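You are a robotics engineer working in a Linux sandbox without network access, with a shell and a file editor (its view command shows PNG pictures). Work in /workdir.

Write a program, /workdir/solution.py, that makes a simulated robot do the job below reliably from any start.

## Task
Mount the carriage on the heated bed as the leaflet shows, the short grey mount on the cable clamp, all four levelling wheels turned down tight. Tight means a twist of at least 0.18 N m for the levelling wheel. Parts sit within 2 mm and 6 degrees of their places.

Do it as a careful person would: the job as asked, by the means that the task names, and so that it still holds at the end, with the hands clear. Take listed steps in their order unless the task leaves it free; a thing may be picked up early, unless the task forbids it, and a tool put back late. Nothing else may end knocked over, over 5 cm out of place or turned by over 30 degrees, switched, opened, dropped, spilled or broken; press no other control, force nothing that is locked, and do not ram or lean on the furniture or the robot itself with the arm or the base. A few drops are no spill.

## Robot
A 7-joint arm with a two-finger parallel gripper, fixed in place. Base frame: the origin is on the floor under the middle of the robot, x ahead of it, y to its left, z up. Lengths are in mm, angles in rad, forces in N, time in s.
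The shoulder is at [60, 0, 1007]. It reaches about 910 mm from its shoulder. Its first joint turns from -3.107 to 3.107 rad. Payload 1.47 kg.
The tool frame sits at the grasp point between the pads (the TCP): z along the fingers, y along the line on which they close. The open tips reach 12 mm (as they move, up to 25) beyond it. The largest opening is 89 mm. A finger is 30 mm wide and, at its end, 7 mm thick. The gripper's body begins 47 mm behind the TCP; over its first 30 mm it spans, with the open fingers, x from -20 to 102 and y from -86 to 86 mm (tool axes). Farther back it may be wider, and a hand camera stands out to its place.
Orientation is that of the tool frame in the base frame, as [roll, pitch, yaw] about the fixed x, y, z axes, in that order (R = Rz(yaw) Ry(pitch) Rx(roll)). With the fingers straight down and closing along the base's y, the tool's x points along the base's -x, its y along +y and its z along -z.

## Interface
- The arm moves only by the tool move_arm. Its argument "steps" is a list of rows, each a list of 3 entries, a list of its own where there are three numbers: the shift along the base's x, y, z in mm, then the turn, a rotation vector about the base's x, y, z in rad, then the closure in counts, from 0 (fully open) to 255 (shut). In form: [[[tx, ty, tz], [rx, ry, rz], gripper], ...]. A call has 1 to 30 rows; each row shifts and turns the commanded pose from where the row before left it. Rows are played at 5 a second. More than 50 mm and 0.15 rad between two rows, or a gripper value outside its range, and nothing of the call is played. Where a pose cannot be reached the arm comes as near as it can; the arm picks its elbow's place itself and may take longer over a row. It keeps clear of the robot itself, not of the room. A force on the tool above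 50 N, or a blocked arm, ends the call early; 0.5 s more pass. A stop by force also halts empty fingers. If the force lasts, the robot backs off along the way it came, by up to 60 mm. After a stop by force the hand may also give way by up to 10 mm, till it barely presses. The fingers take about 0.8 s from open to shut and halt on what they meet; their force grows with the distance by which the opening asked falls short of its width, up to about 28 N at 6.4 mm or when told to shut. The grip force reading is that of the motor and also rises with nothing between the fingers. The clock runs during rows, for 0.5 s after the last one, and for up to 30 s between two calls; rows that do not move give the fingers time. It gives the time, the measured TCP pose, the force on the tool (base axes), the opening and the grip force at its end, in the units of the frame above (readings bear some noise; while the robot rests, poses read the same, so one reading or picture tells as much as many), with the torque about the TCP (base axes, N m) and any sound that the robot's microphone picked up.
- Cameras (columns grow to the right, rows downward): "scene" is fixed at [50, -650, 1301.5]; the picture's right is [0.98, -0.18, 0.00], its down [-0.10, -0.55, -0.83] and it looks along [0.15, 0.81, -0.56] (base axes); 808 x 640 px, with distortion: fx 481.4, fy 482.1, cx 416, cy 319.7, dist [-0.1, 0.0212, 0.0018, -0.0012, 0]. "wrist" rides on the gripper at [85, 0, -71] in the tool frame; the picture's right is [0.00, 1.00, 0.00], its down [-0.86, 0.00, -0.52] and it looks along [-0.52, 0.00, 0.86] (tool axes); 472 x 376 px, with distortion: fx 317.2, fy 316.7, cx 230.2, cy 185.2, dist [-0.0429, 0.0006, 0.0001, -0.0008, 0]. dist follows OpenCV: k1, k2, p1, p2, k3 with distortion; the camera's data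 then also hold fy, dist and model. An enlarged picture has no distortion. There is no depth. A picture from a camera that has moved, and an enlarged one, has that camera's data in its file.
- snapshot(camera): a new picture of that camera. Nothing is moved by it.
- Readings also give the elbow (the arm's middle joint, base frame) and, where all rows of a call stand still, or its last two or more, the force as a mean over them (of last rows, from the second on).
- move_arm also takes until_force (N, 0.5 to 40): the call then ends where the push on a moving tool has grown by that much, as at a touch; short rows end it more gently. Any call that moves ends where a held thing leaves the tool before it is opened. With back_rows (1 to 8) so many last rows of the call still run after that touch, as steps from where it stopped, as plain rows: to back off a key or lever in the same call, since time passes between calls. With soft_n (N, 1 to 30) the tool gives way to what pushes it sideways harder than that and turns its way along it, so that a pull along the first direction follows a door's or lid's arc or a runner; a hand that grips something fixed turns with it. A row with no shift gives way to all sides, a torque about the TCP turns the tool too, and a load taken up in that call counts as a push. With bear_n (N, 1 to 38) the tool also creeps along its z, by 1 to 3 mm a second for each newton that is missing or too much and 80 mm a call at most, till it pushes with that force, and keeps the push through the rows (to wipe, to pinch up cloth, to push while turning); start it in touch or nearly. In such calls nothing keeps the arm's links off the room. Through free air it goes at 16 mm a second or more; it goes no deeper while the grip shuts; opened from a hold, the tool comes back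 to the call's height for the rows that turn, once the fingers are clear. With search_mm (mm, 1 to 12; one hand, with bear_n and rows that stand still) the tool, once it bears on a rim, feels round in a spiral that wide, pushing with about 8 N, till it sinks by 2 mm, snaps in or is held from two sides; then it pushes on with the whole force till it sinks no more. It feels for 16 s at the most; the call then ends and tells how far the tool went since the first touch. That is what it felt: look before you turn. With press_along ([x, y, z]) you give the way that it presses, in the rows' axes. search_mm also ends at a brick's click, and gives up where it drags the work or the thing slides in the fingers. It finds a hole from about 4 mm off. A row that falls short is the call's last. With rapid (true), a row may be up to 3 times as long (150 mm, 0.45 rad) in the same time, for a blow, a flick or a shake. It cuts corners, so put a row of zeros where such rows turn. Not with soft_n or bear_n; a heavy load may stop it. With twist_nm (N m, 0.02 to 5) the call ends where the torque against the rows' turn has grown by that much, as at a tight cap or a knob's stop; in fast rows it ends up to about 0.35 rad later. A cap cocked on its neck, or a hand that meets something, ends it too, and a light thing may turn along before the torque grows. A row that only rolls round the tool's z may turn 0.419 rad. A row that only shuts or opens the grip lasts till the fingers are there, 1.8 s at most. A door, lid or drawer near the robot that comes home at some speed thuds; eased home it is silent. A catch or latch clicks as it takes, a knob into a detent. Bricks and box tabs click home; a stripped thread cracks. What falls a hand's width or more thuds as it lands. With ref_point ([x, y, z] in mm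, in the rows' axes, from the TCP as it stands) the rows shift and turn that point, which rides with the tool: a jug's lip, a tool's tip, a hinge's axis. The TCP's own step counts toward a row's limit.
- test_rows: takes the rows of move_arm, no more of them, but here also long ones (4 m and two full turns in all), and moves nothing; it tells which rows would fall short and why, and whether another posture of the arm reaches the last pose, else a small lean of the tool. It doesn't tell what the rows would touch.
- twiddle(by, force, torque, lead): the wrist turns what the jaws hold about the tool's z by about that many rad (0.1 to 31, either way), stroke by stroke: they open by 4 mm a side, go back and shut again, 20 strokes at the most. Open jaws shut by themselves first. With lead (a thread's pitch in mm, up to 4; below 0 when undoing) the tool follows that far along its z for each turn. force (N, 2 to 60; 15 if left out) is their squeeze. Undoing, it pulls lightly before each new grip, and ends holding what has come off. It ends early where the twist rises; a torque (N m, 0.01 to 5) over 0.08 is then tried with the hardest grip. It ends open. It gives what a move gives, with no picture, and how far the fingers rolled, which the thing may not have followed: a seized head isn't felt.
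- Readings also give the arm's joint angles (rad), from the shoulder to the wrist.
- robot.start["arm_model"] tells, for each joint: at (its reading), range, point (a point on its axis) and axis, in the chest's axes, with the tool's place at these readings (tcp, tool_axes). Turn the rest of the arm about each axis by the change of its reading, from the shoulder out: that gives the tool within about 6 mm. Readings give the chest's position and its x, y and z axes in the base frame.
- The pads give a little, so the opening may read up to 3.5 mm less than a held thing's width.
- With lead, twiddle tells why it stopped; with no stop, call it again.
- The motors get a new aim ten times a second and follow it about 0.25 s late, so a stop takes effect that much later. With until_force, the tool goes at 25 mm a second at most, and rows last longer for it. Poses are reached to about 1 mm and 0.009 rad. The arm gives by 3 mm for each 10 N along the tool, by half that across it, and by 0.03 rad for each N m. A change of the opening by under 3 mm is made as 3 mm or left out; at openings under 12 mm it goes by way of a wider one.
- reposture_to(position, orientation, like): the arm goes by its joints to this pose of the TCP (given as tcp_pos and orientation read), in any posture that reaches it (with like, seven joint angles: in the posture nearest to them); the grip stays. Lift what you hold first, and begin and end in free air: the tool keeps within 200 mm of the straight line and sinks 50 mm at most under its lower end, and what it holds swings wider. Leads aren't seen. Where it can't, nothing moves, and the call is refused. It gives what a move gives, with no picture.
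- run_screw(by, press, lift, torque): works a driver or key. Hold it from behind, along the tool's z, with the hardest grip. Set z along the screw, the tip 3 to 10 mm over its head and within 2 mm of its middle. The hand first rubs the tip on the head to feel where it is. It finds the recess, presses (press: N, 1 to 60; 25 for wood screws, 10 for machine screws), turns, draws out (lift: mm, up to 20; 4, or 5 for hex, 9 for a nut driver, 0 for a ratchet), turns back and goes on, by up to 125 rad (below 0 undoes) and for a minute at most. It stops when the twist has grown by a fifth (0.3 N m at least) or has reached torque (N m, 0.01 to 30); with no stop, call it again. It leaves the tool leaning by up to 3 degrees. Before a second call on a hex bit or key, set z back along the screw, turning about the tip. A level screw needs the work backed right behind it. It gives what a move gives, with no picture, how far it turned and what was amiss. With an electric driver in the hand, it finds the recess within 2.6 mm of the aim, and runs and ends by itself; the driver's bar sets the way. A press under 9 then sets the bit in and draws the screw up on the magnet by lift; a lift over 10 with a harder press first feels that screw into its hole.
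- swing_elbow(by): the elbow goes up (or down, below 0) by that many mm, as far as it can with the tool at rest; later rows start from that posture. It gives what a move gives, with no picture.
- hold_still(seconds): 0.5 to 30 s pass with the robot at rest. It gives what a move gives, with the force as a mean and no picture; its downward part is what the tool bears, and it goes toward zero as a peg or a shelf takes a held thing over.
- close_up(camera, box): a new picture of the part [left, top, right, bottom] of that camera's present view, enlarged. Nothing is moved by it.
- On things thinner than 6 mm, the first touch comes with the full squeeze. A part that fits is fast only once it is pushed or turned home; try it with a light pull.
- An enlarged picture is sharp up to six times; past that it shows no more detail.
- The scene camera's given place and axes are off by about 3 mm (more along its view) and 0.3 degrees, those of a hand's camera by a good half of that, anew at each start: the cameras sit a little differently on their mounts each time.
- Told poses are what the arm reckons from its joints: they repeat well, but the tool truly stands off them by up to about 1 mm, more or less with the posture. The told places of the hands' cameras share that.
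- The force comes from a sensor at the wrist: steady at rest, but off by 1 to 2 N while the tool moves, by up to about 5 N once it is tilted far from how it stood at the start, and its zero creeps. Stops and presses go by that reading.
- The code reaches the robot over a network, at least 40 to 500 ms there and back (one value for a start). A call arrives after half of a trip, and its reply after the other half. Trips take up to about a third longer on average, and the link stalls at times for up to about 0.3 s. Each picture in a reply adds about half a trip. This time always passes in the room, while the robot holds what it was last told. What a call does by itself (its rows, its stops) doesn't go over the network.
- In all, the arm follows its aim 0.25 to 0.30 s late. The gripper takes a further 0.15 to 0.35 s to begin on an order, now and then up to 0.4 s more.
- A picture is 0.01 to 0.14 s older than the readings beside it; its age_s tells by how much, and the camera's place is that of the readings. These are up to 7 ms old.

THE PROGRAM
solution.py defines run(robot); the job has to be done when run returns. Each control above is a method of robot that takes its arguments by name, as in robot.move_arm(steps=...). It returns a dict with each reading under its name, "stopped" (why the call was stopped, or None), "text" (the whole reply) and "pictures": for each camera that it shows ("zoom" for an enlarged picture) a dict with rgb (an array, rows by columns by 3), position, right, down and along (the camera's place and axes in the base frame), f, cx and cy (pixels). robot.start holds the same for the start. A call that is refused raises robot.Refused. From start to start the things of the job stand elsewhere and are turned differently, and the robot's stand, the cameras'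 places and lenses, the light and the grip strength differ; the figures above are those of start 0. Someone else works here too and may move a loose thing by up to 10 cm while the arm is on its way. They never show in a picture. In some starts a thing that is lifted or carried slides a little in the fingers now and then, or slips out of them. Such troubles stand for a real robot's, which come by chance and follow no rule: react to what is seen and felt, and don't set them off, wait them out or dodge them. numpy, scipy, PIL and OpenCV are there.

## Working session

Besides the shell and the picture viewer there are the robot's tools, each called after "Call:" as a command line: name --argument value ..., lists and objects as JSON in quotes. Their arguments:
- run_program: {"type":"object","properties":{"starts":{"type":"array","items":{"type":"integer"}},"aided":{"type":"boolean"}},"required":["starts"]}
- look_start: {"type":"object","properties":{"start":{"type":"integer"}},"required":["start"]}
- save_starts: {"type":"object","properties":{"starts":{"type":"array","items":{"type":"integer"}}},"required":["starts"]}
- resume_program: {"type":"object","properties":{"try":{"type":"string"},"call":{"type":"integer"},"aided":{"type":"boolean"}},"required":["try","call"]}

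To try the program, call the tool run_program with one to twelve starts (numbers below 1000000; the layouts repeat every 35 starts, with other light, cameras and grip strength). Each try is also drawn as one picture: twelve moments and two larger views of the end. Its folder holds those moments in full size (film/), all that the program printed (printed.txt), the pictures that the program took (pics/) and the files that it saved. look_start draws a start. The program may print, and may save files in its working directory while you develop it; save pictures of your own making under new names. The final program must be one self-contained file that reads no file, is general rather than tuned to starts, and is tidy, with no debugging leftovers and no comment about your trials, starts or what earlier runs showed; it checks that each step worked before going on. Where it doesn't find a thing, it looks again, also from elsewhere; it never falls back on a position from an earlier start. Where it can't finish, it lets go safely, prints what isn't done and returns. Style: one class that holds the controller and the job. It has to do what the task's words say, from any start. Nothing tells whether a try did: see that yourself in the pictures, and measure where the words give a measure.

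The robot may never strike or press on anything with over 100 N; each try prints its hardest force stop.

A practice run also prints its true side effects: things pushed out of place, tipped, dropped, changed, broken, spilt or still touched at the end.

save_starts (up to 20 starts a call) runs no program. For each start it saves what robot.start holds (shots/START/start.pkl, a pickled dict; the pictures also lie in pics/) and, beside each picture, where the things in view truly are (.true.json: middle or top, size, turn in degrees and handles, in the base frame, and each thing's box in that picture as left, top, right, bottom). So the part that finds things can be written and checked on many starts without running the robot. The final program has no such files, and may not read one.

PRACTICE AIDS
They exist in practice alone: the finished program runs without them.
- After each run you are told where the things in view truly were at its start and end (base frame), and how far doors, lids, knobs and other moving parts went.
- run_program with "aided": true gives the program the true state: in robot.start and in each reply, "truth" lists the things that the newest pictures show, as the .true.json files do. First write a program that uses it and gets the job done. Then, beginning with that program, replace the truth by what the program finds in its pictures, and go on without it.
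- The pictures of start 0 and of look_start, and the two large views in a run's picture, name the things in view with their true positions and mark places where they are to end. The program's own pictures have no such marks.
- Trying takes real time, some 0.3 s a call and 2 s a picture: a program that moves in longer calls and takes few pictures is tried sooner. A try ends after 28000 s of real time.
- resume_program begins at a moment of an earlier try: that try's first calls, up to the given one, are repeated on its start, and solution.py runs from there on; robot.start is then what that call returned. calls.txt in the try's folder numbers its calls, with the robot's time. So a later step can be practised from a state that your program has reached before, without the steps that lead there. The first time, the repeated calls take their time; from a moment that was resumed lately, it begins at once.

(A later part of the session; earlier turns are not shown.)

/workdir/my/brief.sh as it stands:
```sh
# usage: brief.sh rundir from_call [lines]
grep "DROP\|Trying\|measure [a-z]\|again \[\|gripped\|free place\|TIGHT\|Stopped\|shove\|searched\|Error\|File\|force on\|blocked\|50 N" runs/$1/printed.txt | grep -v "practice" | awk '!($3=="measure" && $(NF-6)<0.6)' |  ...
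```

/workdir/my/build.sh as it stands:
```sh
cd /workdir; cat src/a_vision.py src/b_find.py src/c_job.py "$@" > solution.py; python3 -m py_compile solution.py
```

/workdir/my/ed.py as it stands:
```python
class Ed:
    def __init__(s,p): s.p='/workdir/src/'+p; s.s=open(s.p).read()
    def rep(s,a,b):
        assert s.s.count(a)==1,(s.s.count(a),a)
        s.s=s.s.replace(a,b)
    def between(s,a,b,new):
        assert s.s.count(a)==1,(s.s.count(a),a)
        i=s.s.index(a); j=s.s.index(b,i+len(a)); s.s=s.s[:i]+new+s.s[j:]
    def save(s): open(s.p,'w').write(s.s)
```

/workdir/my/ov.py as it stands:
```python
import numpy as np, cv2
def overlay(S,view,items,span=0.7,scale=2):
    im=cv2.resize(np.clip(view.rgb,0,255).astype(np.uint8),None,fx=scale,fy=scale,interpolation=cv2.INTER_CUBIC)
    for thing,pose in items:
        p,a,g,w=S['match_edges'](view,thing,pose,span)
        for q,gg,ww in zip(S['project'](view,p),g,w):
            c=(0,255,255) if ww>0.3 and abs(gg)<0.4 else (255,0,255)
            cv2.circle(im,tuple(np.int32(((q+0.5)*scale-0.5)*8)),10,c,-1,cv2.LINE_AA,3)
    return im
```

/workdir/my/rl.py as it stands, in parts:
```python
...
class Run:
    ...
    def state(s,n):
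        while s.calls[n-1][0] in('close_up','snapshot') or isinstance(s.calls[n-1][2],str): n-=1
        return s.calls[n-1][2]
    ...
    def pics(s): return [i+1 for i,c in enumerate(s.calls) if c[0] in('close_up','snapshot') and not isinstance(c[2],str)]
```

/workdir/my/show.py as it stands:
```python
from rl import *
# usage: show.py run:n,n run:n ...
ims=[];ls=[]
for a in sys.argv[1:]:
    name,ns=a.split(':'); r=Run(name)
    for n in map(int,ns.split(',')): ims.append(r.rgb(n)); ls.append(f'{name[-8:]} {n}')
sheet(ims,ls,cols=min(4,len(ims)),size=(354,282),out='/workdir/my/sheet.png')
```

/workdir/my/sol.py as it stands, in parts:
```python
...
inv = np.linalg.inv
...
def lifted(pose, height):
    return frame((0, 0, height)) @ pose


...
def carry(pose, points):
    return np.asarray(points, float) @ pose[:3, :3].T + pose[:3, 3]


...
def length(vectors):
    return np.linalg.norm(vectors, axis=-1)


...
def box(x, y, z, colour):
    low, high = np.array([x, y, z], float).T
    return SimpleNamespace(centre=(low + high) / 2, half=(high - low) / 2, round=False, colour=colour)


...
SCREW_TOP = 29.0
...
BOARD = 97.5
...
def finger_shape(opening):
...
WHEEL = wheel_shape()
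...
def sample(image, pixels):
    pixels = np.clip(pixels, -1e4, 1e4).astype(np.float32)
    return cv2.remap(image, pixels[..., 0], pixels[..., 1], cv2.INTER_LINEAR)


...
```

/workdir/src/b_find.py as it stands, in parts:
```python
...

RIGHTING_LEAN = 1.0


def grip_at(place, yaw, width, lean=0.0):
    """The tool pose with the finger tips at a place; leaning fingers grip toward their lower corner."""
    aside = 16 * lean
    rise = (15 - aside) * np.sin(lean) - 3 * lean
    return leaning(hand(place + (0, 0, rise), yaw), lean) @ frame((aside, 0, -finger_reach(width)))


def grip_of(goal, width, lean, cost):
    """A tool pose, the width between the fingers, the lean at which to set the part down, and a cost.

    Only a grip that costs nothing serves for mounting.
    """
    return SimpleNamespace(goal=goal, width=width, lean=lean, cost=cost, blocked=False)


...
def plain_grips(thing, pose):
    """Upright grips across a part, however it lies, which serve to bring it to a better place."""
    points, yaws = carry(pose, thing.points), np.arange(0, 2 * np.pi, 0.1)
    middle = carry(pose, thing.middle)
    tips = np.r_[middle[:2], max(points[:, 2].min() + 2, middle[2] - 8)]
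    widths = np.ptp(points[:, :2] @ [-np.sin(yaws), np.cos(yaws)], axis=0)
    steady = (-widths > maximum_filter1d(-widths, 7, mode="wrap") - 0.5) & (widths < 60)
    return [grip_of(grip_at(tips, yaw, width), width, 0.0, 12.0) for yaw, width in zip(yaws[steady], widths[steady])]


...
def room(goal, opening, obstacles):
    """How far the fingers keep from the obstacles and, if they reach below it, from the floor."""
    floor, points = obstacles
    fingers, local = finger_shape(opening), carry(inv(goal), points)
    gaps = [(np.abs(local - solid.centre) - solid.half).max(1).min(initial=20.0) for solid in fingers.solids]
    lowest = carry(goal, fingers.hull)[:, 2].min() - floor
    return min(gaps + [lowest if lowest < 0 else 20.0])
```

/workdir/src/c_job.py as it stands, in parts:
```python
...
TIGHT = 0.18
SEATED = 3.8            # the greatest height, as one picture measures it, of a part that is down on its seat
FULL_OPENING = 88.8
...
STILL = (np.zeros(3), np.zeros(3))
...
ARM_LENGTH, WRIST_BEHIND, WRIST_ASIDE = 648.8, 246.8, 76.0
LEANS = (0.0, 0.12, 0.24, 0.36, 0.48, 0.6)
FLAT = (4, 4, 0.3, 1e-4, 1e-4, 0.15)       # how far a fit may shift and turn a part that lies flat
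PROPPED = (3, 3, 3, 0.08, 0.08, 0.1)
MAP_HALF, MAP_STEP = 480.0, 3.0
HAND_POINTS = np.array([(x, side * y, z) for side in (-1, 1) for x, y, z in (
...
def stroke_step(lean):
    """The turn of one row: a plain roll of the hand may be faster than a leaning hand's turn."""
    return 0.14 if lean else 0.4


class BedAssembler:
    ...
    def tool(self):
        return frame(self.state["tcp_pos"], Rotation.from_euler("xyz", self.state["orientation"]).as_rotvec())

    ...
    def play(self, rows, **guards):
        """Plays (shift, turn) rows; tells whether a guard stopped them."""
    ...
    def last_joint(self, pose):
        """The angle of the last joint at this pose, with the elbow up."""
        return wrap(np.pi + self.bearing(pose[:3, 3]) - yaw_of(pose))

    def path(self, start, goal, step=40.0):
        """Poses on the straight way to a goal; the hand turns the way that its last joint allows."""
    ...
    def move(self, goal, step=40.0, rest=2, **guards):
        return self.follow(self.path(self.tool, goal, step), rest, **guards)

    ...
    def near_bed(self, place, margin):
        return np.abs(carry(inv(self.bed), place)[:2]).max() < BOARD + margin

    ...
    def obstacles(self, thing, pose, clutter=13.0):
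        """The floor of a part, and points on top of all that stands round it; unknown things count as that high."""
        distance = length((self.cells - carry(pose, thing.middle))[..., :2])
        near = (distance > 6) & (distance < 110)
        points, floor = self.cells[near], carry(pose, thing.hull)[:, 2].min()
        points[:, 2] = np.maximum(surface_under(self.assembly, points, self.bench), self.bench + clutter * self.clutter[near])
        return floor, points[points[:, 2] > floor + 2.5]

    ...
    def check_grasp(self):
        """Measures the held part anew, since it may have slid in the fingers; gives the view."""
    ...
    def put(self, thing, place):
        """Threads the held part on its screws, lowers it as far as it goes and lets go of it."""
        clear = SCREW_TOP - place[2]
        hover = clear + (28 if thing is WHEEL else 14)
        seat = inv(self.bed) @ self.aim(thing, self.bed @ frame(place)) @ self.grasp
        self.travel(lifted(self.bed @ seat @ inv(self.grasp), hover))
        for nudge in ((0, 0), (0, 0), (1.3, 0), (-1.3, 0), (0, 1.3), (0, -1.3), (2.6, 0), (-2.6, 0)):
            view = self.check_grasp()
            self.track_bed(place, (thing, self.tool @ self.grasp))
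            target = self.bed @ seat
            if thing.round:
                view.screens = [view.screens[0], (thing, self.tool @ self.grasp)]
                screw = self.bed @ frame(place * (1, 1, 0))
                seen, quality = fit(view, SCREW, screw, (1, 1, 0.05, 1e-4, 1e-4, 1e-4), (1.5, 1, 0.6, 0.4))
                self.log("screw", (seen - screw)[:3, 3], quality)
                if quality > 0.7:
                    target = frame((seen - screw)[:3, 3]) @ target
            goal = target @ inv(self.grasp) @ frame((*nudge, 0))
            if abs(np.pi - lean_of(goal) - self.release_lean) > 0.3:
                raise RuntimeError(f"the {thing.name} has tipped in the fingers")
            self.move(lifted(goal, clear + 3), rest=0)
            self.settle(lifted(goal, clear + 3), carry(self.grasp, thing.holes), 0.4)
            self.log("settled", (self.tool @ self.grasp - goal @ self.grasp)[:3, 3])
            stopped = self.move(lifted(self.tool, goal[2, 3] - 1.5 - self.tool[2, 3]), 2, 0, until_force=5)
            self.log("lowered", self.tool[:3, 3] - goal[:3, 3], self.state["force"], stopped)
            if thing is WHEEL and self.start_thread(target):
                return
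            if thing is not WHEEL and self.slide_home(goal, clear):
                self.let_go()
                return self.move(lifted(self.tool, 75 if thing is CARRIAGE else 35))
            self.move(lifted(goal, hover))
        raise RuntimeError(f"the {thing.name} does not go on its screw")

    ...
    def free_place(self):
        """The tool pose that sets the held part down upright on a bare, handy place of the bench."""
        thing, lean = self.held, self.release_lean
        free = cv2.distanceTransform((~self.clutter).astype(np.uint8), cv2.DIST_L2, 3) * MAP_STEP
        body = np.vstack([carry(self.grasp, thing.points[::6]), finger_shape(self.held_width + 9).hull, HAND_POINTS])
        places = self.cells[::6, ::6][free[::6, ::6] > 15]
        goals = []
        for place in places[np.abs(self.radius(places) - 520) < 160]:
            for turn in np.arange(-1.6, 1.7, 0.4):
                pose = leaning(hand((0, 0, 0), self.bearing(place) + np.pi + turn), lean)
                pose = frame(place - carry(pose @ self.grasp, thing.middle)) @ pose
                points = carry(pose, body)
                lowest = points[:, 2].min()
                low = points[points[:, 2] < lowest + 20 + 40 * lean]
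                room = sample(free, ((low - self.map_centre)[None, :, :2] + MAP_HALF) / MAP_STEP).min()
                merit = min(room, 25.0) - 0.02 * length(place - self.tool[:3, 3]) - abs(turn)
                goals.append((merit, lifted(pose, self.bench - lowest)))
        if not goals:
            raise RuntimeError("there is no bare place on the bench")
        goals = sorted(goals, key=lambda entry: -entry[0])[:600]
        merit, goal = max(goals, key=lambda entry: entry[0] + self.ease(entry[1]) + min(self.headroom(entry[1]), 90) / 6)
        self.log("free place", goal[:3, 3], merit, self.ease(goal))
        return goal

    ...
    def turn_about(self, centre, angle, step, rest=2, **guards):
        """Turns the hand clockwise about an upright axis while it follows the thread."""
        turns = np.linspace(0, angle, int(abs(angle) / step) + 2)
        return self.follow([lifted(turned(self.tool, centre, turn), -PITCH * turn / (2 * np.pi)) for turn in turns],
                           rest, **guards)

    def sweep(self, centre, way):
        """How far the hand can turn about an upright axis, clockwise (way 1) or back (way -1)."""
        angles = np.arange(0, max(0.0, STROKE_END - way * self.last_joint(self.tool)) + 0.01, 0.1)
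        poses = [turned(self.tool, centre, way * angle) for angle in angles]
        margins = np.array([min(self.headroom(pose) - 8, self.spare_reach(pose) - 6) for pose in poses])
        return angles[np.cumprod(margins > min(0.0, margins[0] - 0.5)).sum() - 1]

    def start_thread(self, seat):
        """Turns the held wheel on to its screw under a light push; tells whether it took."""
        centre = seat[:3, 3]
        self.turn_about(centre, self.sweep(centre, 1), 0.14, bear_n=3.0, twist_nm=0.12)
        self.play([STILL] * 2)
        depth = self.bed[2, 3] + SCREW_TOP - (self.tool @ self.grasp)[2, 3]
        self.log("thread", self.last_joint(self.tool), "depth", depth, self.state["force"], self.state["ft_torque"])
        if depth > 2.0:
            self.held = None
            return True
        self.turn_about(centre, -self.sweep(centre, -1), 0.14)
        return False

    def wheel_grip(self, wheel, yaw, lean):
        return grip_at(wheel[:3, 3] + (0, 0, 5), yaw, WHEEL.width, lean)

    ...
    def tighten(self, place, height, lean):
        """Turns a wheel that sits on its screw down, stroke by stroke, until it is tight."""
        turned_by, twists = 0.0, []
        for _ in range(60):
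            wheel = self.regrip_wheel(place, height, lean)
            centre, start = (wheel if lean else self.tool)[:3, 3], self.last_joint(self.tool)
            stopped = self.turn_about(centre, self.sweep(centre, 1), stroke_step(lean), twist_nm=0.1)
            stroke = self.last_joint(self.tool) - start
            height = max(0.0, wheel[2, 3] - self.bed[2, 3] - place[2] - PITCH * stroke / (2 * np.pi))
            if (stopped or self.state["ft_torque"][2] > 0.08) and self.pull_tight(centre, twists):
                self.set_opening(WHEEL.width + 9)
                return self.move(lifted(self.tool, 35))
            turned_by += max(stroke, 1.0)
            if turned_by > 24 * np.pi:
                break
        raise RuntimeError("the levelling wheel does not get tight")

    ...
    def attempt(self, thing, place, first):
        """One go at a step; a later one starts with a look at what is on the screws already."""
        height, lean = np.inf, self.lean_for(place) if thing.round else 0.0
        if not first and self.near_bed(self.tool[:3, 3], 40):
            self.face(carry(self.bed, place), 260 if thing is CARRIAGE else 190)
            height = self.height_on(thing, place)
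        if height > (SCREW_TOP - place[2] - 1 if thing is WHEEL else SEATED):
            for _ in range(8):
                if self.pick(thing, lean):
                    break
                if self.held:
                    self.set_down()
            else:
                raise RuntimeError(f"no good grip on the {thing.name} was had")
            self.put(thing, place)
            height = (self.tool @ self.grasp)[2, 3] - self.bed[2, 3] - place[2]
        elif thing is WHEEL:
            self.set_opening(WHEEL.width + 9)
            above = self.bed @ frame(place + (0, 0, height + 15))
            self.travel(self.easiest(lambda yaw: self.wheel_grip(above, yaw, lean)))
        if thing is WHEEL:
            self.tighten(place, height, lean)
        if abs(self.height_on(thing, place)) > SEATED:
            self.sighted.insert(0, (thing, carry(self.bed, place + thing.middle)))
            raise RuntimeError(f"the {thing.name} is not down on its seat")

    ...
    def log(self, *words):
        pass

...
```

```bash
cd /workdir; awk '{n=substr($2,2)+0; if (substr($2,1,1)=="#") on=(n>=520 && n<=602)||(n>=752&&n<=790); if (on) print}' runs/017_start6/printed.txt | grep -v "stops so far\|   # " | cut -c1-150 | grep -v "grasp\|in hand\|gripped\|again \["; python3 - <<'EOF'
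import sys; sys.path.insert(0,'/workdir/my')
from rl import *
r=Run('017_start6'); print([n for n in r.pics() if 520<n<600 or 750<n<790])
EOF
```

```text
 874.7 #527 track [0.5  0.45 0.  ] -45.0 0.99
 874.7 #527 screw [-0.06  0.15 -0.  ] 0.89
 883.3 #534 settled [ 0.21 -0.61 10.85]
 885.0 #535 lowered [-0.13 -0.64  7.54] [-0.4, -0.1, 0.7] True
 895.4 #538 thread 2.44 depth 1.06 [-3.2, -0.3, 2.7] [0.05, -0.07, 0.03]
 906.0 #542 SLID [1.1  0.12 2.41] [-0.02  0.13  0.04] 0.88
 906.0 #543 track [ 1.58 -3.75 -0.  ] -44.96 0.4
 906.0 #543 screw [-0.17  0.21 -0.  ] 0.62
 910.6 #545 settled [-0.22  0.13 12.12]
 911.9 #546 lowered [ 0.03  0.71 12.82] [-0.3, -0.6, -0.3] True
 922.2 #549 thread 2.5 depth -3.91 [-0.5, -1.4, -1.3] [-0.01, 0.03, -0.01]
 932.9 #553 SLID [3.47 0.02 0.16] [-0.02  0.11 -0.08] 0.82
 932.9 #554 track [-3.84  3.27 -0.  ] -43.56 0.7
 932.9 #554 screw [ 0.03 -0.05  0.  ] 0.69
 945.6 #563 settled [-1.11 -1.32  8.82]
 947.1 #564 lowered [ 0.   -0.52  8.62] [0.7, 0.2, 2.3] True
 958.2 #567 thread 2.47 depth 2.28 [-1.1, -0.1, 4.8] [0.05, 0.25, 0.0]
 965.0 #570 wheel [ 0.25 -1.26  6.14] 0.01 0.24 [ 0.17  0.42  0.78  2.13 -0.43  0.77 -2.12]
Trying again: the levelling wheel does not sit on its screw
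 970.0 #574 track [ 3.02 -0.99 -0.  ] -44.26 0.9
 970.0 #575 height levelling wheel [ 0.48 -1.4   9.87] [ 0.   -0.    0.11] 0.7 1.0
 980.4 #582 measure levelling wheel [229.27 400.33 740.19] lean 0.0 q 0.81 flat 0.81 share 1.0 score 0.71
 994.1 #592 track [-0.15 -0.02 -0.  ] -44.45 0.95
 994.1 #592 screw [0.48 0.19 0.  ] 0.37
Trying again: stopped in row 2: the force on the tool passed its limit at 52 N (the readings are from after the stop); the commanded pose is now the m
1006.8 #602 free place [288.96 451.99 767.55] 22.42 30.0
1246.1 #755 wheel [-0.46  0.31  4.89] 0.0 0.79 [ 0.38  0.33  0.53  2.16 -0.25  0.71 -2.26]
1260.7 #761 wheel [-0.26 -0.07  4.9 ] 0.0 0.45 [ 0.38  0.33  0.54  2.17 -0.26  0.7  -2.25]
Trying again: the levelling wheel does not sit on its screw
1265.7 #765 track [ 0.37 -0.2   0.  ] -43.01 0.99
1265.7 #766 height levelling wheel [ 0.11 -0.57  1.09] [ 0.   -0.    0.23] 0.43 0.99
1270.5 #770 measure levelling wheel [378.85 372.37 756.84] lean 1.67 q 0.51 flat 0.48 share 0.9 score 0.57
1281.6 #773 measure levelling wheel [357.44 379.85 775.16] lean 0.0 q 0.6 flat 0.6 share 1.0 score 0.65
1281.6 #774 measure levelling wheel [369.25 261.7  752.67] lean 3.14 q 0.83 flat 0.83 share 1.0 score 0.68
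Trying again: the fingers met something on their way to the levelling wheel
1305.3 #783 track [ 0.73  0.38 -0.  ] -42.99 0.97
1305.3 #784 height levelling wheel [-0.33 -0.11  4.35] [-0.    0.    0.07] 0.91 1.0
1312.2 #788 wheel [-0.95 -0.05  3.94] 0.01 0.85 [ 0.26  0.36  0.66  2.17 -0.34  0.71 -2.21]
[524, 526, 527, 542, 543, 553, 554, 570, 574, 575, 581, 582, 585, 589, 591, 592, 751, 755, 761, 765, 766, 769, 770, 772, 773, 774, 777, 783, 784, 788]
```

```bash
cd /workdir; python3 my/show.py 017_start6:526,542,553,570,575,755,761,766; awk '{n=substr($2,2)+0; if (substr($2,1,1)=="#") on=(n>=519 && n<=527); if (on) print}' runs/017_start6/printed.txt | cut -c1-150
```

```text
 864.9 #519 again [ 0.41 -0.37  0.14] 0.78 headroom 136.34 lean 0.0 38.0 cost 0.0 room 11.13 11.13
 870.9 #523 gripped 37.5 short 0.15
 870.9 #524 in hand [ 0.1   0.25 27.06] 0.87
 874.7 #526 grasp 37.5 moved 0.06 0.87
 874.7 #527 track [0.5  0.45 0.  ] -45.0 0.99
 874.7 #527 screw [-0.06  0.15 -0.  ] 0.89
```

View /workdir/my/sheet.png

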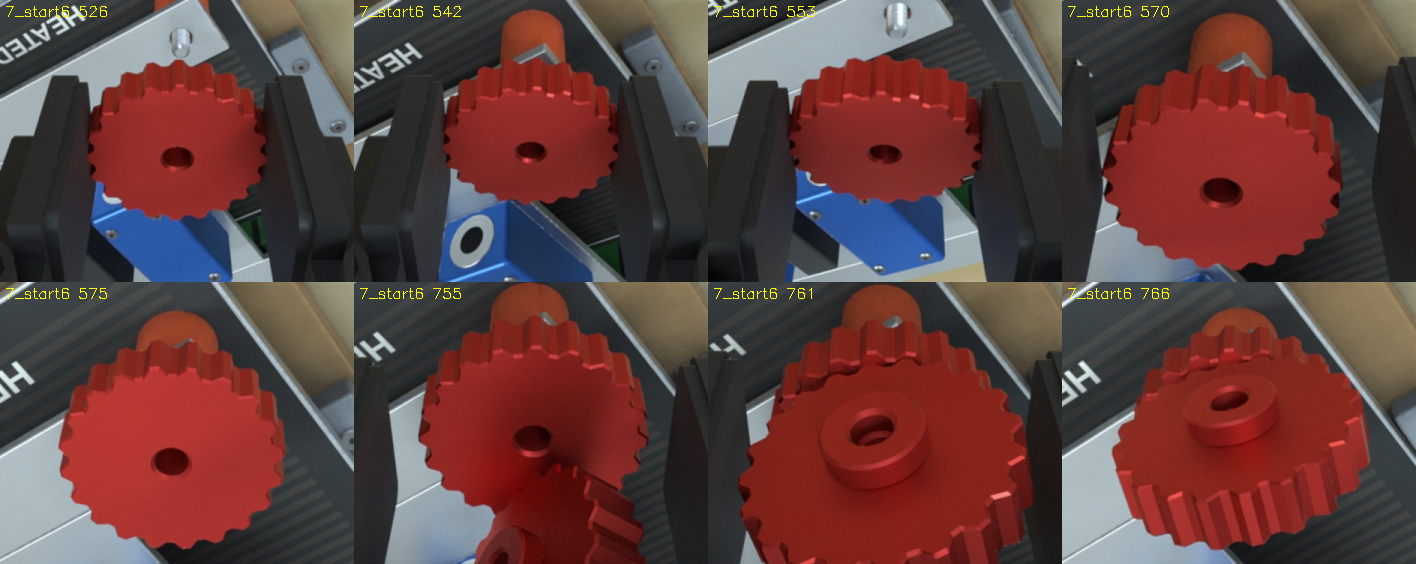

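```bash
cd /workdir; python3 - <<'EOF'
import sys; sys.path.insert(0,'/workdir/my')
from rl import *
for name,a,b in (('017_start6',525,570),('015_start20',454,466)):
    r=Run(name); z=r.job['bed'][2,3]
    for n in range(a,b):
        nm,k,q=r.calls[n-1]
        if nm=='move_arm': print(n,len(k['steps']),{x:y for x,y in k.items() if x!='steps'},'z %.1f'%(q['tcp_pos'][2]-z-21-27),'j7 %.2f'%q['joint angles'][6],q['force'],q['ft_torque'],(q['stopped'] or '')[:30]) if len(k['steps'])>2 or 'until_force' in k or k['steps'][0][0]==[0,0,0] else None
EOF
grep -h "thread" runs/01[4567]*/printed.txt | awk '{print $6}' | sort -n | tr '\n' ' '
```

```text
525 13 {} z 35.5 j7 -2.26 [-0.2, -0.2, 0.0] [0.02, -0.03, 0.0] 
535 7 {'until_force': 5} z 7.6 j7 -2.21 [-0.4, -0.1, 0.7] [-0.04, -0.06, 0.01] stopped in row 5: the force on
536 30 {'bear_n': 3.0, 'twist_nm': 0.12} z 7.1 j7 1.64 [-2.3, -2.2, 3.0] [-0.02, -0.05, 0.02] 
537 8 {'bear_n': 3.0, 'twist_nm': 0.12} z 7.0 j7 2.41 [-3.2, -0.4, 2.7] [0.06, -0.06, 0.03] 
538 2 {} z 7.0 j7 2.41 [-3.2, -0.3, 2.7] [0.05, -0.07, 0.03] 
539 30 {} z 7.1 j7 -1.44 [-1.5, 1.0, 3.7] [0.08, -0.05, -0.03] 
540 8 {} z 7.2 j7 -2.20 [-2.3, -0.9, 5.0] [0.03, -0.02, -0.03] 
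541 3 {} z 33.0 j7 -2.23 [-1.2, -0.4, -4.1] [0.05, 0.07, -0.03] 
546 7 {'until_force': 5} z 15.2 j7 -2.10 [-0.3, -0.6, -0.3] [0.07, -0.05, 0.0] stopped in row 2: the force on
547 30 {'bear_n': 3.0, 'twist_nm': 0.12} z 24.7 j7 1.51 [-0.3, 0.1, -0.2] [-0.01, -0.04, 0.01] 
548 8 {'bear_n': 3.0, 'twist_nm': 0.12} z 15.8 j7 2.40 [0.1, -1.5, 2.6] [-0.02, -0.05, 0.0] 
549 2 {} z 14.3 j7 2.40 [-0.5, -1.4, -1.3] [-0.01, 0.03, -0.01] 
550 30 {} z 13.6 j7 -1.28 [-3.8, -3.4, 1.8] [-0.04, 0.04, -0.41] 
551 8 {} z 14.4 j7 -2.08 [-0.3, -3.2, -1.3] [0.07, -0.05, -0.33] 
552 3 {} z 40.0 j7 -2.15 [-0.2, 0.2, -0.1] [-0.02, -0.03, 0.0] 
564 6 {'until_force': 5} z 11.2 j7 -1.84 [0.7, 0.2, 2.3] [0.05, -0.01, 0.0] stopped in row 4: the force on
565 30 {'bear_n': 3.0, 'twist_nm': 0.12} z 9.4 j7 1.33 [-3.5, -0.8, 5.1] [0.0, 0.01, 0.04] 
566 8 {'bear_n': 3.0, 'twist_nm': 0.12} z 8.6 j7 2.16 [-1.1, -0.1, 4.8] [0.04, 0.29, 0.01] 
567 2 {} z 8.6 j7 2.16 [-1.1, -0.1, 4.8] [0.05, 0.25, 0.0] 
568 3 {} z 8.8 j7 2.15 [-0.5, -0.2, 0.2] [0.03, -0.08, -0.01] 
569 17 {} z 6.1 j7 -2.12 [-0.2, -0.1, 0.0] [0.03, -0.03, 0.0] 
454 3 {} z 2.6 j7 -1.90 [0.1, -0.3, 0.1] [0.02, 0.02, 0.01] 
455 3 {} z 37.9 j7 -1.93 [0.2, -0.6, -0.2] [0.07, 0.04, 0.01] 
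458 3 {} z 37.6 j7 -1.93 [0.1, -0.7, -0.3] [0.09, 0.02, 0.01] 
459 10 {} z 48.8 j7 -1.87 [0.1, -0.4, -0.5] [0.05, 0.02, 0.01] 
462 3 {} z 48.7 j7 -1.87 [-0.2, -0.2, -0.4] [0.02, -0.03, 0.01] 
463 4 {} z 0.6 j7 -1.92 [-0.3, -1.0, 0.1] [0.14, -0.05, 0.01] 
-9.25 -8.94 -3.91 -2.19 -0.45 1.06 2.12 2.28 2.42 2.61 2.66 2.86 3.01 3.13 3.17 3.26 3.27 3.3 3.34 3.38 3.39 3.42 3.42 3.44 3.44 3.45 3.49 3.52 3.53 3.56 3.56 3.59 3.6 3.61 3.63 3.63 3.65 3.66 3.66 3.66 3.68 3.69 3.7 3.71 3.71 3.71 3.74 3.76 3.86 4.09 12.89 16.06 20.41 
```

```bash
cd /workdir; for f in runs/01[4567]*/printed.txt; do grep "lowered\|thread\| wheel \[.*\] .* \[.*\]$" $f | grep -v measure | grep -v height | awk -v f=$f '/lowered/{l=$0} /thread/{t=$0; d=$6; if (d<3.05||d>4.2) {print substr(f,6,12), substr(l,8,40), "| depth", d; p=1} else p=0; next} /wheel/{if(p){print "      ->", substr($0,8,50)}; p=0}'; done | grep -v "017_start6"; grep -n "lowered\|thread\|SLID\|settled\|screw \[" runs/015_start20/printed.txt | tail -8
```

```text
014_start11/ #379 lowered [ 3.11  6.05 16.53] [-0.9,  | depth -8.94
014_start11/ #397 lowered [ 5.5  -1.38 18.88] [-1.2,  | depth 20.41
      -> #403 wheel [  0.38   0.38 -12.42] 0.0 0.16 [ 0.14 
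014_start11/ #429 lowered [ 0.08 -0.25 -1.16] [-0.3,  | depth 16.06
      -> #435 wheel [-1.2   0.96 -8.56] 0.01 0.44 [ 0.41  0
014_start11/ #457 lowered [0.3  0.91 5.11] [-0.6, -0. | depth 12.89
      -> #463 wheel [-0.95 -0.23 -5.42] 0.0 0.39 [ 0.34  0.
014_start7/p #365 lowered [-0.4  -0.01  6.88] [-0.8,  | depth 2.12
      -> #371 wheel [-0.21  0.11  5.18] 0.01 0.93 [ 0.23  0
015_start1/p #506 lowered [ 0.37 -0.3   4.99] [1.2, 0 | depth 3.01
      -> #511 wheel [0.66 0.09 5.73] 0.01 0.88 [ 0.2   1.16
015_start11/ #304 lowered [-0.48 -0.32  6.  ] [-0.5,  | depth 2.61
      -> #310 wheel [-0.56  0.01  4.89] 0.0 0.9 [ 0.2   0.4
015_start13/ #458 lowered [ 0.29 -0.32  9.64] [-0.2,  | depth 2.66
      -> #464 wheel [0.17 0.39 4.81] 0.0 0.86 [-0.07  0.45 
016_start2/p #619 lowered [-0.02  0.02  5.24] [-0.6,  | depth 2.86
      -> #624 wheel [-0.14 -0.3   4.96] 0.01 0.89 [ 0.61  0
      -> #570 wheel [ 0.25 -1.26  6.14] 0.01 0.24 [ 0.17  0
      -> #685 wheel [0.01 0.08 5.38] 0.0 0.28 [ 0.47  0.35 
138: 697.7 #388 screw [ 0.15 -0.06  0.  ] 0.91
139: 703.3 #391 settled [ 0.24 -0.35 11.57]
140: 705.2 #392 lowered [0.32 0.06 5.47] [0.3, 0.1, 0.9] True
141: 715.8 #395 thread 2.47 depth 3.52 [-1.0, -1.7, 3.9] [-0.02, -0.08, 0.04]
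162: 870.3 #471 screw [0.22 0.03 0.  ] 0.9
163: 873.9 #473 settled [ 0.   -0.02 11.54]
164: 876.0 #474 lowered [-0.13  0.22  4.94] [0.0, -0.6, 0.7] True
165: 886.7 #477 thread 2.47 depth 3.86 [0.0, 2.1, 2.8] [0.12, 0.13, 0.04]
```

```bash
cd /workdir; python3 - <<'EOF'
import sys; sys.path.insert(0,'/workdir/my')
from ed import Ed
e=Ed('b_find.py')
e.rep('''    fingers, local = finger_shape(opening), carry(inv(goal), points)
    gaps = [(np.abs(local - solid.centre) - solid.half).max(1).min(initial=20.0) for solid in fingers.solids]
''','''    fingers, local = finger_shape(opening), carry(inv(goal), points)
    gaps = [(np.abs(local - solid.centre) - solid.half).max(1).min(initial=20.0)
            for solid in fingers.solids + [CAMERA_HOUSING]]
''')
e.rep('''"""How far the fingers keep from the obstacles and, if they reach below it, from the floor."""''','''"""How far the hand keeps from the obstacles and, if the fingers reach below it, from the floor."""''')
e.rep('''RIGHTING_LEAN = 1.0
''','''LEANS = (0.0, 0.12, 0.24, 0.36, 0.48, 0.6)
RIGHTING_LEAN = 1.0
CAMERA_HOUSING = box((17, 108), (-32, 32), (-110, -45), "black")
''')
e.rep('''    return [grip_of(grip_at(tips, yaw, width), width, 0.0, 12.0) for yaw, width in zip(yaws[steady], widths[steady])]''','''    return [grip_of(grip_at(tips, yaw, width, lean), width, lean, 12 + 10 * lean)
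            for yaw, width in zip(yaws[steady], widths[steady]) for lean in (0.0, 0.2, 0.4, 0.6)]''')
e.rep('"""Upright grips across a part,','"""Grips across a part,')
e.save()
e=Ed('c_job.py')
e.rep('''LEANS = (0.0, 0.12, 0.24, 0.36, 0.48, 0.6)
''','')
e.rep("near = (distance > 6) & (distance < 110)","near = (distance > 6) & (distance < 140)")
e.rep('''        free = cv2.distanceTransform((~self.clutter).astype(np.uint8), cv2.DIST_L2, 3) * MAP_STEP
''','''        bare = ~self.clutter & ~self.near_bed(self.cells, 5)
        free = cv2.distanceTransform(bare.astype(np.uint8), cv2.DIST_L2, 3) * MAP_STEP
''')
e.rep("return np.abs(carry(inv(self.bed), place)[:2]).max() < BOARD + margin","return np.abs(carry(inv(self.bed), place)[..., :2]).max(-1) < BOARD + margin")
e.rep('''                room = sample(free, ((low - self.map_centre)[None, :, :2] + MAP_HALF) / MAP_STEP).min()
                merit = min(room, 25.0) - 0.02 * length(place - self.tool[:3, 3]) - abs(turn)
''','''                gap = sample(free, ((low - self.map_centre)[None, :, :2] + MAP_HALF) / MAP_STEP).min()
                way = length(place - self.tool[:3, 3])
                merit = min(gap, 25.0) - 0.02 * way - 6 * (way < 60) - abs(turn)
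''')
e.rep('''            view = self.check_grasp()
''','''            view, slack = self.check_grasp(), self.state["force"][2]
''')
e.rep('''            self.move(lifted(goal, clear + 3), rest=0)
''','''            if self.move(lifted(goal, clear + 3), 5, 0, until_force=6):
                if (self.tool @ self.grasp)[2, 3] > self.bed[2, 3] + SCREW_TOP + 6:
                    raise RuntimeError(f"something is in the way of the {thing.name}")
''')
e.rep("if thing is WHEEL and self.start_thread(target):","if thing is WHEEL and self.start_thread(target, slack):")
e.between('    def start_thread(self, seat):','    def wheel_grip','''    def start_thread(self, seat, slack):
        """Turns the held wheel on to its screw under a light push; tells whether it took.

        In doubt, it is tried with a light pull; slack is the upward force that is read in free air.
        """
        centre = seat[:3, 3]
        self.turn_about(centre, self.sweep(centre, 1), 0.14, bear_n=3.0, twist_nm=0.12)
        self.play([STILL] * 2)
        depth = self.bed[2, 3] + SCREW_TOP - (self.tool @ self.grasp)[2, 3]
        self.log("thread", self.last_joint(self.tool), "depth", depth, self.state["force"], self.state["ft_torque"])
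        if depth < 2.5:
            self.move(lifted(self.tool, 4.5), 1.5, 3)
            self.log("pull", self.state["force"], slack)
            if self.state["force"][2] > slack - 1.5:
                self.turn_about(centre, -self.sweep(centre, -1), 0.14)
                return False
            self.move(lifted(self.tool, -4), 1.5)
        self.held = None
        return True

''')
e.rep('''            stopped = self.turn_about(centre, self.sweep(centre, 1), stroke_step(lean), twist_nm=0.1)
''','''            if wheel[2, 3] - self.bed[2, 3] - place[2] > STARTED + 0.7 or turned_by == 0 and height > STARTED:
                stopped = self.turn_about(centre, self.sweep(centre, 1), 0.14, twist_nm=0.1, bear_n=3.0)
            else:
                stopped = self.turn_about(centre, self.sweep(centre, 1), stroke_step(lean), twist_nm=0.1)
''' if False else '''            stopped = self.turn_about(centre, self.sweep(centre, 1), **(
                dict(step=0.14, bear_n=3.0) if height > STARTED else dict(step=stroke_step(lean))), twist_nm=0.1)
''')
e.rep('''SEATED = 3.8 ''','''STARTED = 4.5           # the height over its seat of a wheel whose thread has just taken
SEATED = 3.8 ''')
e.rep('''        if height > (SCREW_TOP - place[2] - 1 if thing is WHEEL else SEATED):''','''        if height > (np.ptp(WHEEL.hull[:, 2]) if thing is WHEEL else SEATED):''')
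e.rep('''            height = (self.tool @ self.grasp)[2, 3] - self.bed[2, 3] - place[2]
        elif''','''            height = STARTED
        elif''')
e.save()
EOF
sh my/build.sh && cp solution.py my/sol.py; sh my/brief.sh 017_start10 0 400 | grep -v "gripped.*short -\?[01]\.\|again.*cost 0.0 room [1-9]\|stops so" | head -42;  sh my/brief.sh 017_start9 0 400 | grep -v "gripped.*short -\?[01]\.\|again.*cost 0.0 room [1-9]\|stops so" | head -32
```

```text
 #41 measure cable clamp [474.16 127.19 740.3 ] lean 0.0 q 0.84 flat 0.84
 #52 DROP cable clamp [505.65 139.24 815.51] lean 1.42
 #63 measure cable clamp [470.02 154.71 749.35] lean 1.57 q 0.82 flat 0.82
 #66 again [-0.09 0.41 -0.08] 0.79 lean 1.0 55.0 cost 1.0 room 2.11 3.63
 #70 free place [405.78 502.85 766.07] 16.63 30.0
 #78 measure cable clamp [408.72 522.24 740.32] lean 0.0 q 0.87 flat 0.87
 #98 measure short mount [645.9 388.45 740.37] lean 0.0 q 0.87 flat 0.87
 #107 DROP short mount [601.15 373.54 797.19] bf [-39.24 109.5 42.87]
 #120 measure short mount [620.13 379.42 740.37] lean 0.0 q 0.84 flat 0.84
 #135 searched [ 0.37 0.19 -0.45] [0.0, 0.2, -0.6] stopped in row 5: it sank and bears again, or is held from two sides
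 #143 measure tall mount [709.74 339.6 740.37] lean 0.0 q 0.82 flat 0.82
 #150 free place [718.11 147.81 771.77] 21.16 30.0
 #158 measure tall mount [721.15 148.51 740.37] lean 0.0 q 0.92 flat 0.92
 #166 DROP tall mount [678.34 170.26 797.59] bf [159.32 19.13 43.27]
 #173 measure tall mount [714.37 152.14 748.34] lean 1.57 q 0.93 flat 0.93
 #176 again [-0.33 -0.09 0.07] 0.91 lean 1.0 16.0 cost 1.0 room 20.0 20.0
 #180 free place [405.54 425.29 768.6 ] 9.74 30.0
 #191 measure tall mount [412.56 433.35 740.38] lean 0.0 q 0.9 flat 0.9
 #205 searched [-0.1 0.2 -0.22] [0.2, 0.3, -0.2] stopped in row 5: it sank and bears again, or is held from two sides
 #213 measure tall mount [374.74 265.88 740.38] lean 0.0 q 0.91 flat 0.91
 #224 DROP tall mount [395.06 281.4 837.15] lean 1.08
 #235 measure tall mount [392.8 233.25 748.35] lean 1.57 q 0.93 flat 0.93
 #238 again [-0.52 0.05 0.01] 0.9 lean 1.0 16.0 cost 1.0 room 5.36 7.67
 #242 free place [401.76 411.96 769.04] 18.84 30.0
 #253 measure tall mount [410.65 417.21 740.38] lean 0.0 q 0.91 flat 0.91
 #282 measure tall mount [453.48 459.94 740.37] lean 0.0 q 0.92 flat 0.92
 #290 DROP tall mount [503.5 405.68 797.45] bf [-129.64 63.05 43.13]
 #300 measure tall mount [474.83 435.23 740.37] lean 0.0 q 0.93 flat 0.93
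 #323 measure carriage [630.21 42.07 740.12] lean 0.0 q 0.84 flat 0.84
 #331 DROP carriage [563.19 234.41 802.05] bf [ 32.45 -16.88 47.73]
Trying again: stopped in row 3: the held thing left the tool
 #345 measure carriage [590.71 207.3 772.32] lean 0.3 q 0.79 flat 0.58
 #351 free place [648.46 130.2 762.74] 22.77 30.0
 #360 measure carriage [648.26 131.04 747.52] lean 0.08 q 0.76 flat 0.33
 #366 free place [648.39 112.11 762.31] 24.28 30.0
 #375 measure carriage [648.45 113.75 746.81] lean 0.07 q 0.73 flat 0.54
 #382 free place [648.53 112.15 761.88] 24.37 30.0
 #391 measure carriage [647.11 114.53 747.1 ] lean 0.07 q 0.74 flat 0.5
 #397 free place [648.94 112.27 762.46] 24.36 30.0
 #406 measure carriage [648.38 114.05 747. ] lean 0.07 q 0.74 flat 0.55
 #413 free place [648.58 112.14 761.81] 24.37 30.0
 #422 measure carriage [649.53 114.41 747.02] lean 0.07 q 0.74 flat 0.54
 #41 measure cable clamp [325.71 320.43 739.52] lean 0.0 q 0.84 flat 0.84
 #49 DROP cable clamp [485.27 382.79 796.81] bf [-77.63 34.84 43.29]
 #59 measure cable clamp [464.39 350.27 766.54] lean 3.14 q 0.81 flat 0.81
 #62 again [0.06 0.32 0.1 ] 0.78 lean 0.0 20.0 cost 22.0 room 13.06 13.06
 #66 free place [396.8 397.55 767.55] 23.1 30.0
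 #74 measure cable clamp [408.5 411.95 752.6 ] lean 3.14 q 0.83 flat 0.83
 #77 again [-0.16 0.12 0.01] 0.81 lean 1.0 55.0 cost 1.0 room 20.0 20.0
 #82 free place [299.66 354.55 767.09] 10.89 30.0
 #91 measure cable clamp [291.72 337.72 748.62] lean 1.57 q 0.8 flat 0.8
 #94 again [0.17 0.61 0.12] 0.81 lean 1.0 55.0 cost 1.0 room 4.34 20.0
 #98 free place [279.32 372.59 765.27] 10.68 30.0
 #106 measure cable clamp [277.23 392.65 739.68] lean 0.0 q 0.79 flat 0.79
Trying again: the arm fell short of its goal
 #115 free place [404.95 407.5 767.41] 22.24 30.0
 #126 measure cable clamp [383.53 381.63 739.58] lean 0.0 q 0.87 flat 0.87
 #147 measure short mount [677.54 337.8 739.57] lean 0.0 q 0.87 flat 0.87
 #155 DROP short mount [612.72 356.73 796.57] bf [ 30.75 106.69 43.05]
 #165 measure short mount [660.17 343.41 739.56] lean 0.0 q 0.82 flat 0.82
 #181 searched [-0.05 0.36 -0.64] [0.1, 0.5, 2.3] None
 #189 measure tall mount [361.89 225.81 739.58] lean 0.0 q 0.91 flat 0.91
 #197 DROP tall mount [429.48 313.61 796.52] bf [-67.05 -54.09 43. ]
 #207 measure tall mount [387.46 234.9 747.55] lean 1.57 q 0.92 flat 0.92
 #210 again [0.6 0.55 0.03] 0.94 lean 1.0 16.0 cost 1.0 room 2.99 5.07
 #214 free place [318.3 371.86 768.44] 10.83 30.0
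 #222 measure tall mount [311.15 375.89 739.58] lean 0.0 q 0.84 flat 0.84
 #244 measure tall mount [492.52 587.33 739.57] lean 0.0 q 0.79 flat 0.79
 #254 free place [397.46 575.82 769.26] 21.76 30.0
 #262 measure tall mount [396.65 576.78 739.57] lean 0.0 q 0.87 flat 0.87
 #273 DROP tall mount [505.74 290.54 843.94] lean 1.33
 #284 measure tall mount [527.21 294.32 762.42] lean 1.57 q 0.95 flat 0.93
 #287 again [ 0.26 0.55 -0.03] 0.92 lean 1.0 16.0 cost 1.0 room 17.24 17.24
 #291 free place [300.93 335.3 768.15] 4.66 30.0
```

```bash
cd /workdir && wc -l src/*.py && cat my/build.sh && cat my/brief.sh
```

```text
  493 src/a_vision.py
  235 src/b_find.py
  840 src/c_job.py
   33 src/dev.py
   55 src/drop.py
 1656 total
cd /workdir; cat src/a_vision.py src/b_find.py src/c_job.py "$@" > solution.py; python3 -m py_compile solution.py
# usage: brief.sh rundir from_call [lines]
grep "DROP\|Trying\|measure [a-z]\|again \[\|gripped\|free place\|TIGHT\|Stopped\|shove\|searched\|Error\|File\|force on\|blocked\|50 N" runs/$1/printed.txt | grep -v "practice" | awk '!($3=="measure" && $(NF-6)<0.6)' | sed 's/headroom.*lean/lean/; s/levelling //; s/; the commanded.*//; s/ share.*//; s/TIGHT.*/TIGHT/; s/  */ /g; s/bed frame/bf/' | awk -v f=$2 '{n=substr($2,2)+0; if (substr($2,1,1)=="#") on=(n>=f); if (on) {if (substr($2,1,1)=="#") $1=""; print}}' | cut -c1-130 | head -${3:-60}
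```

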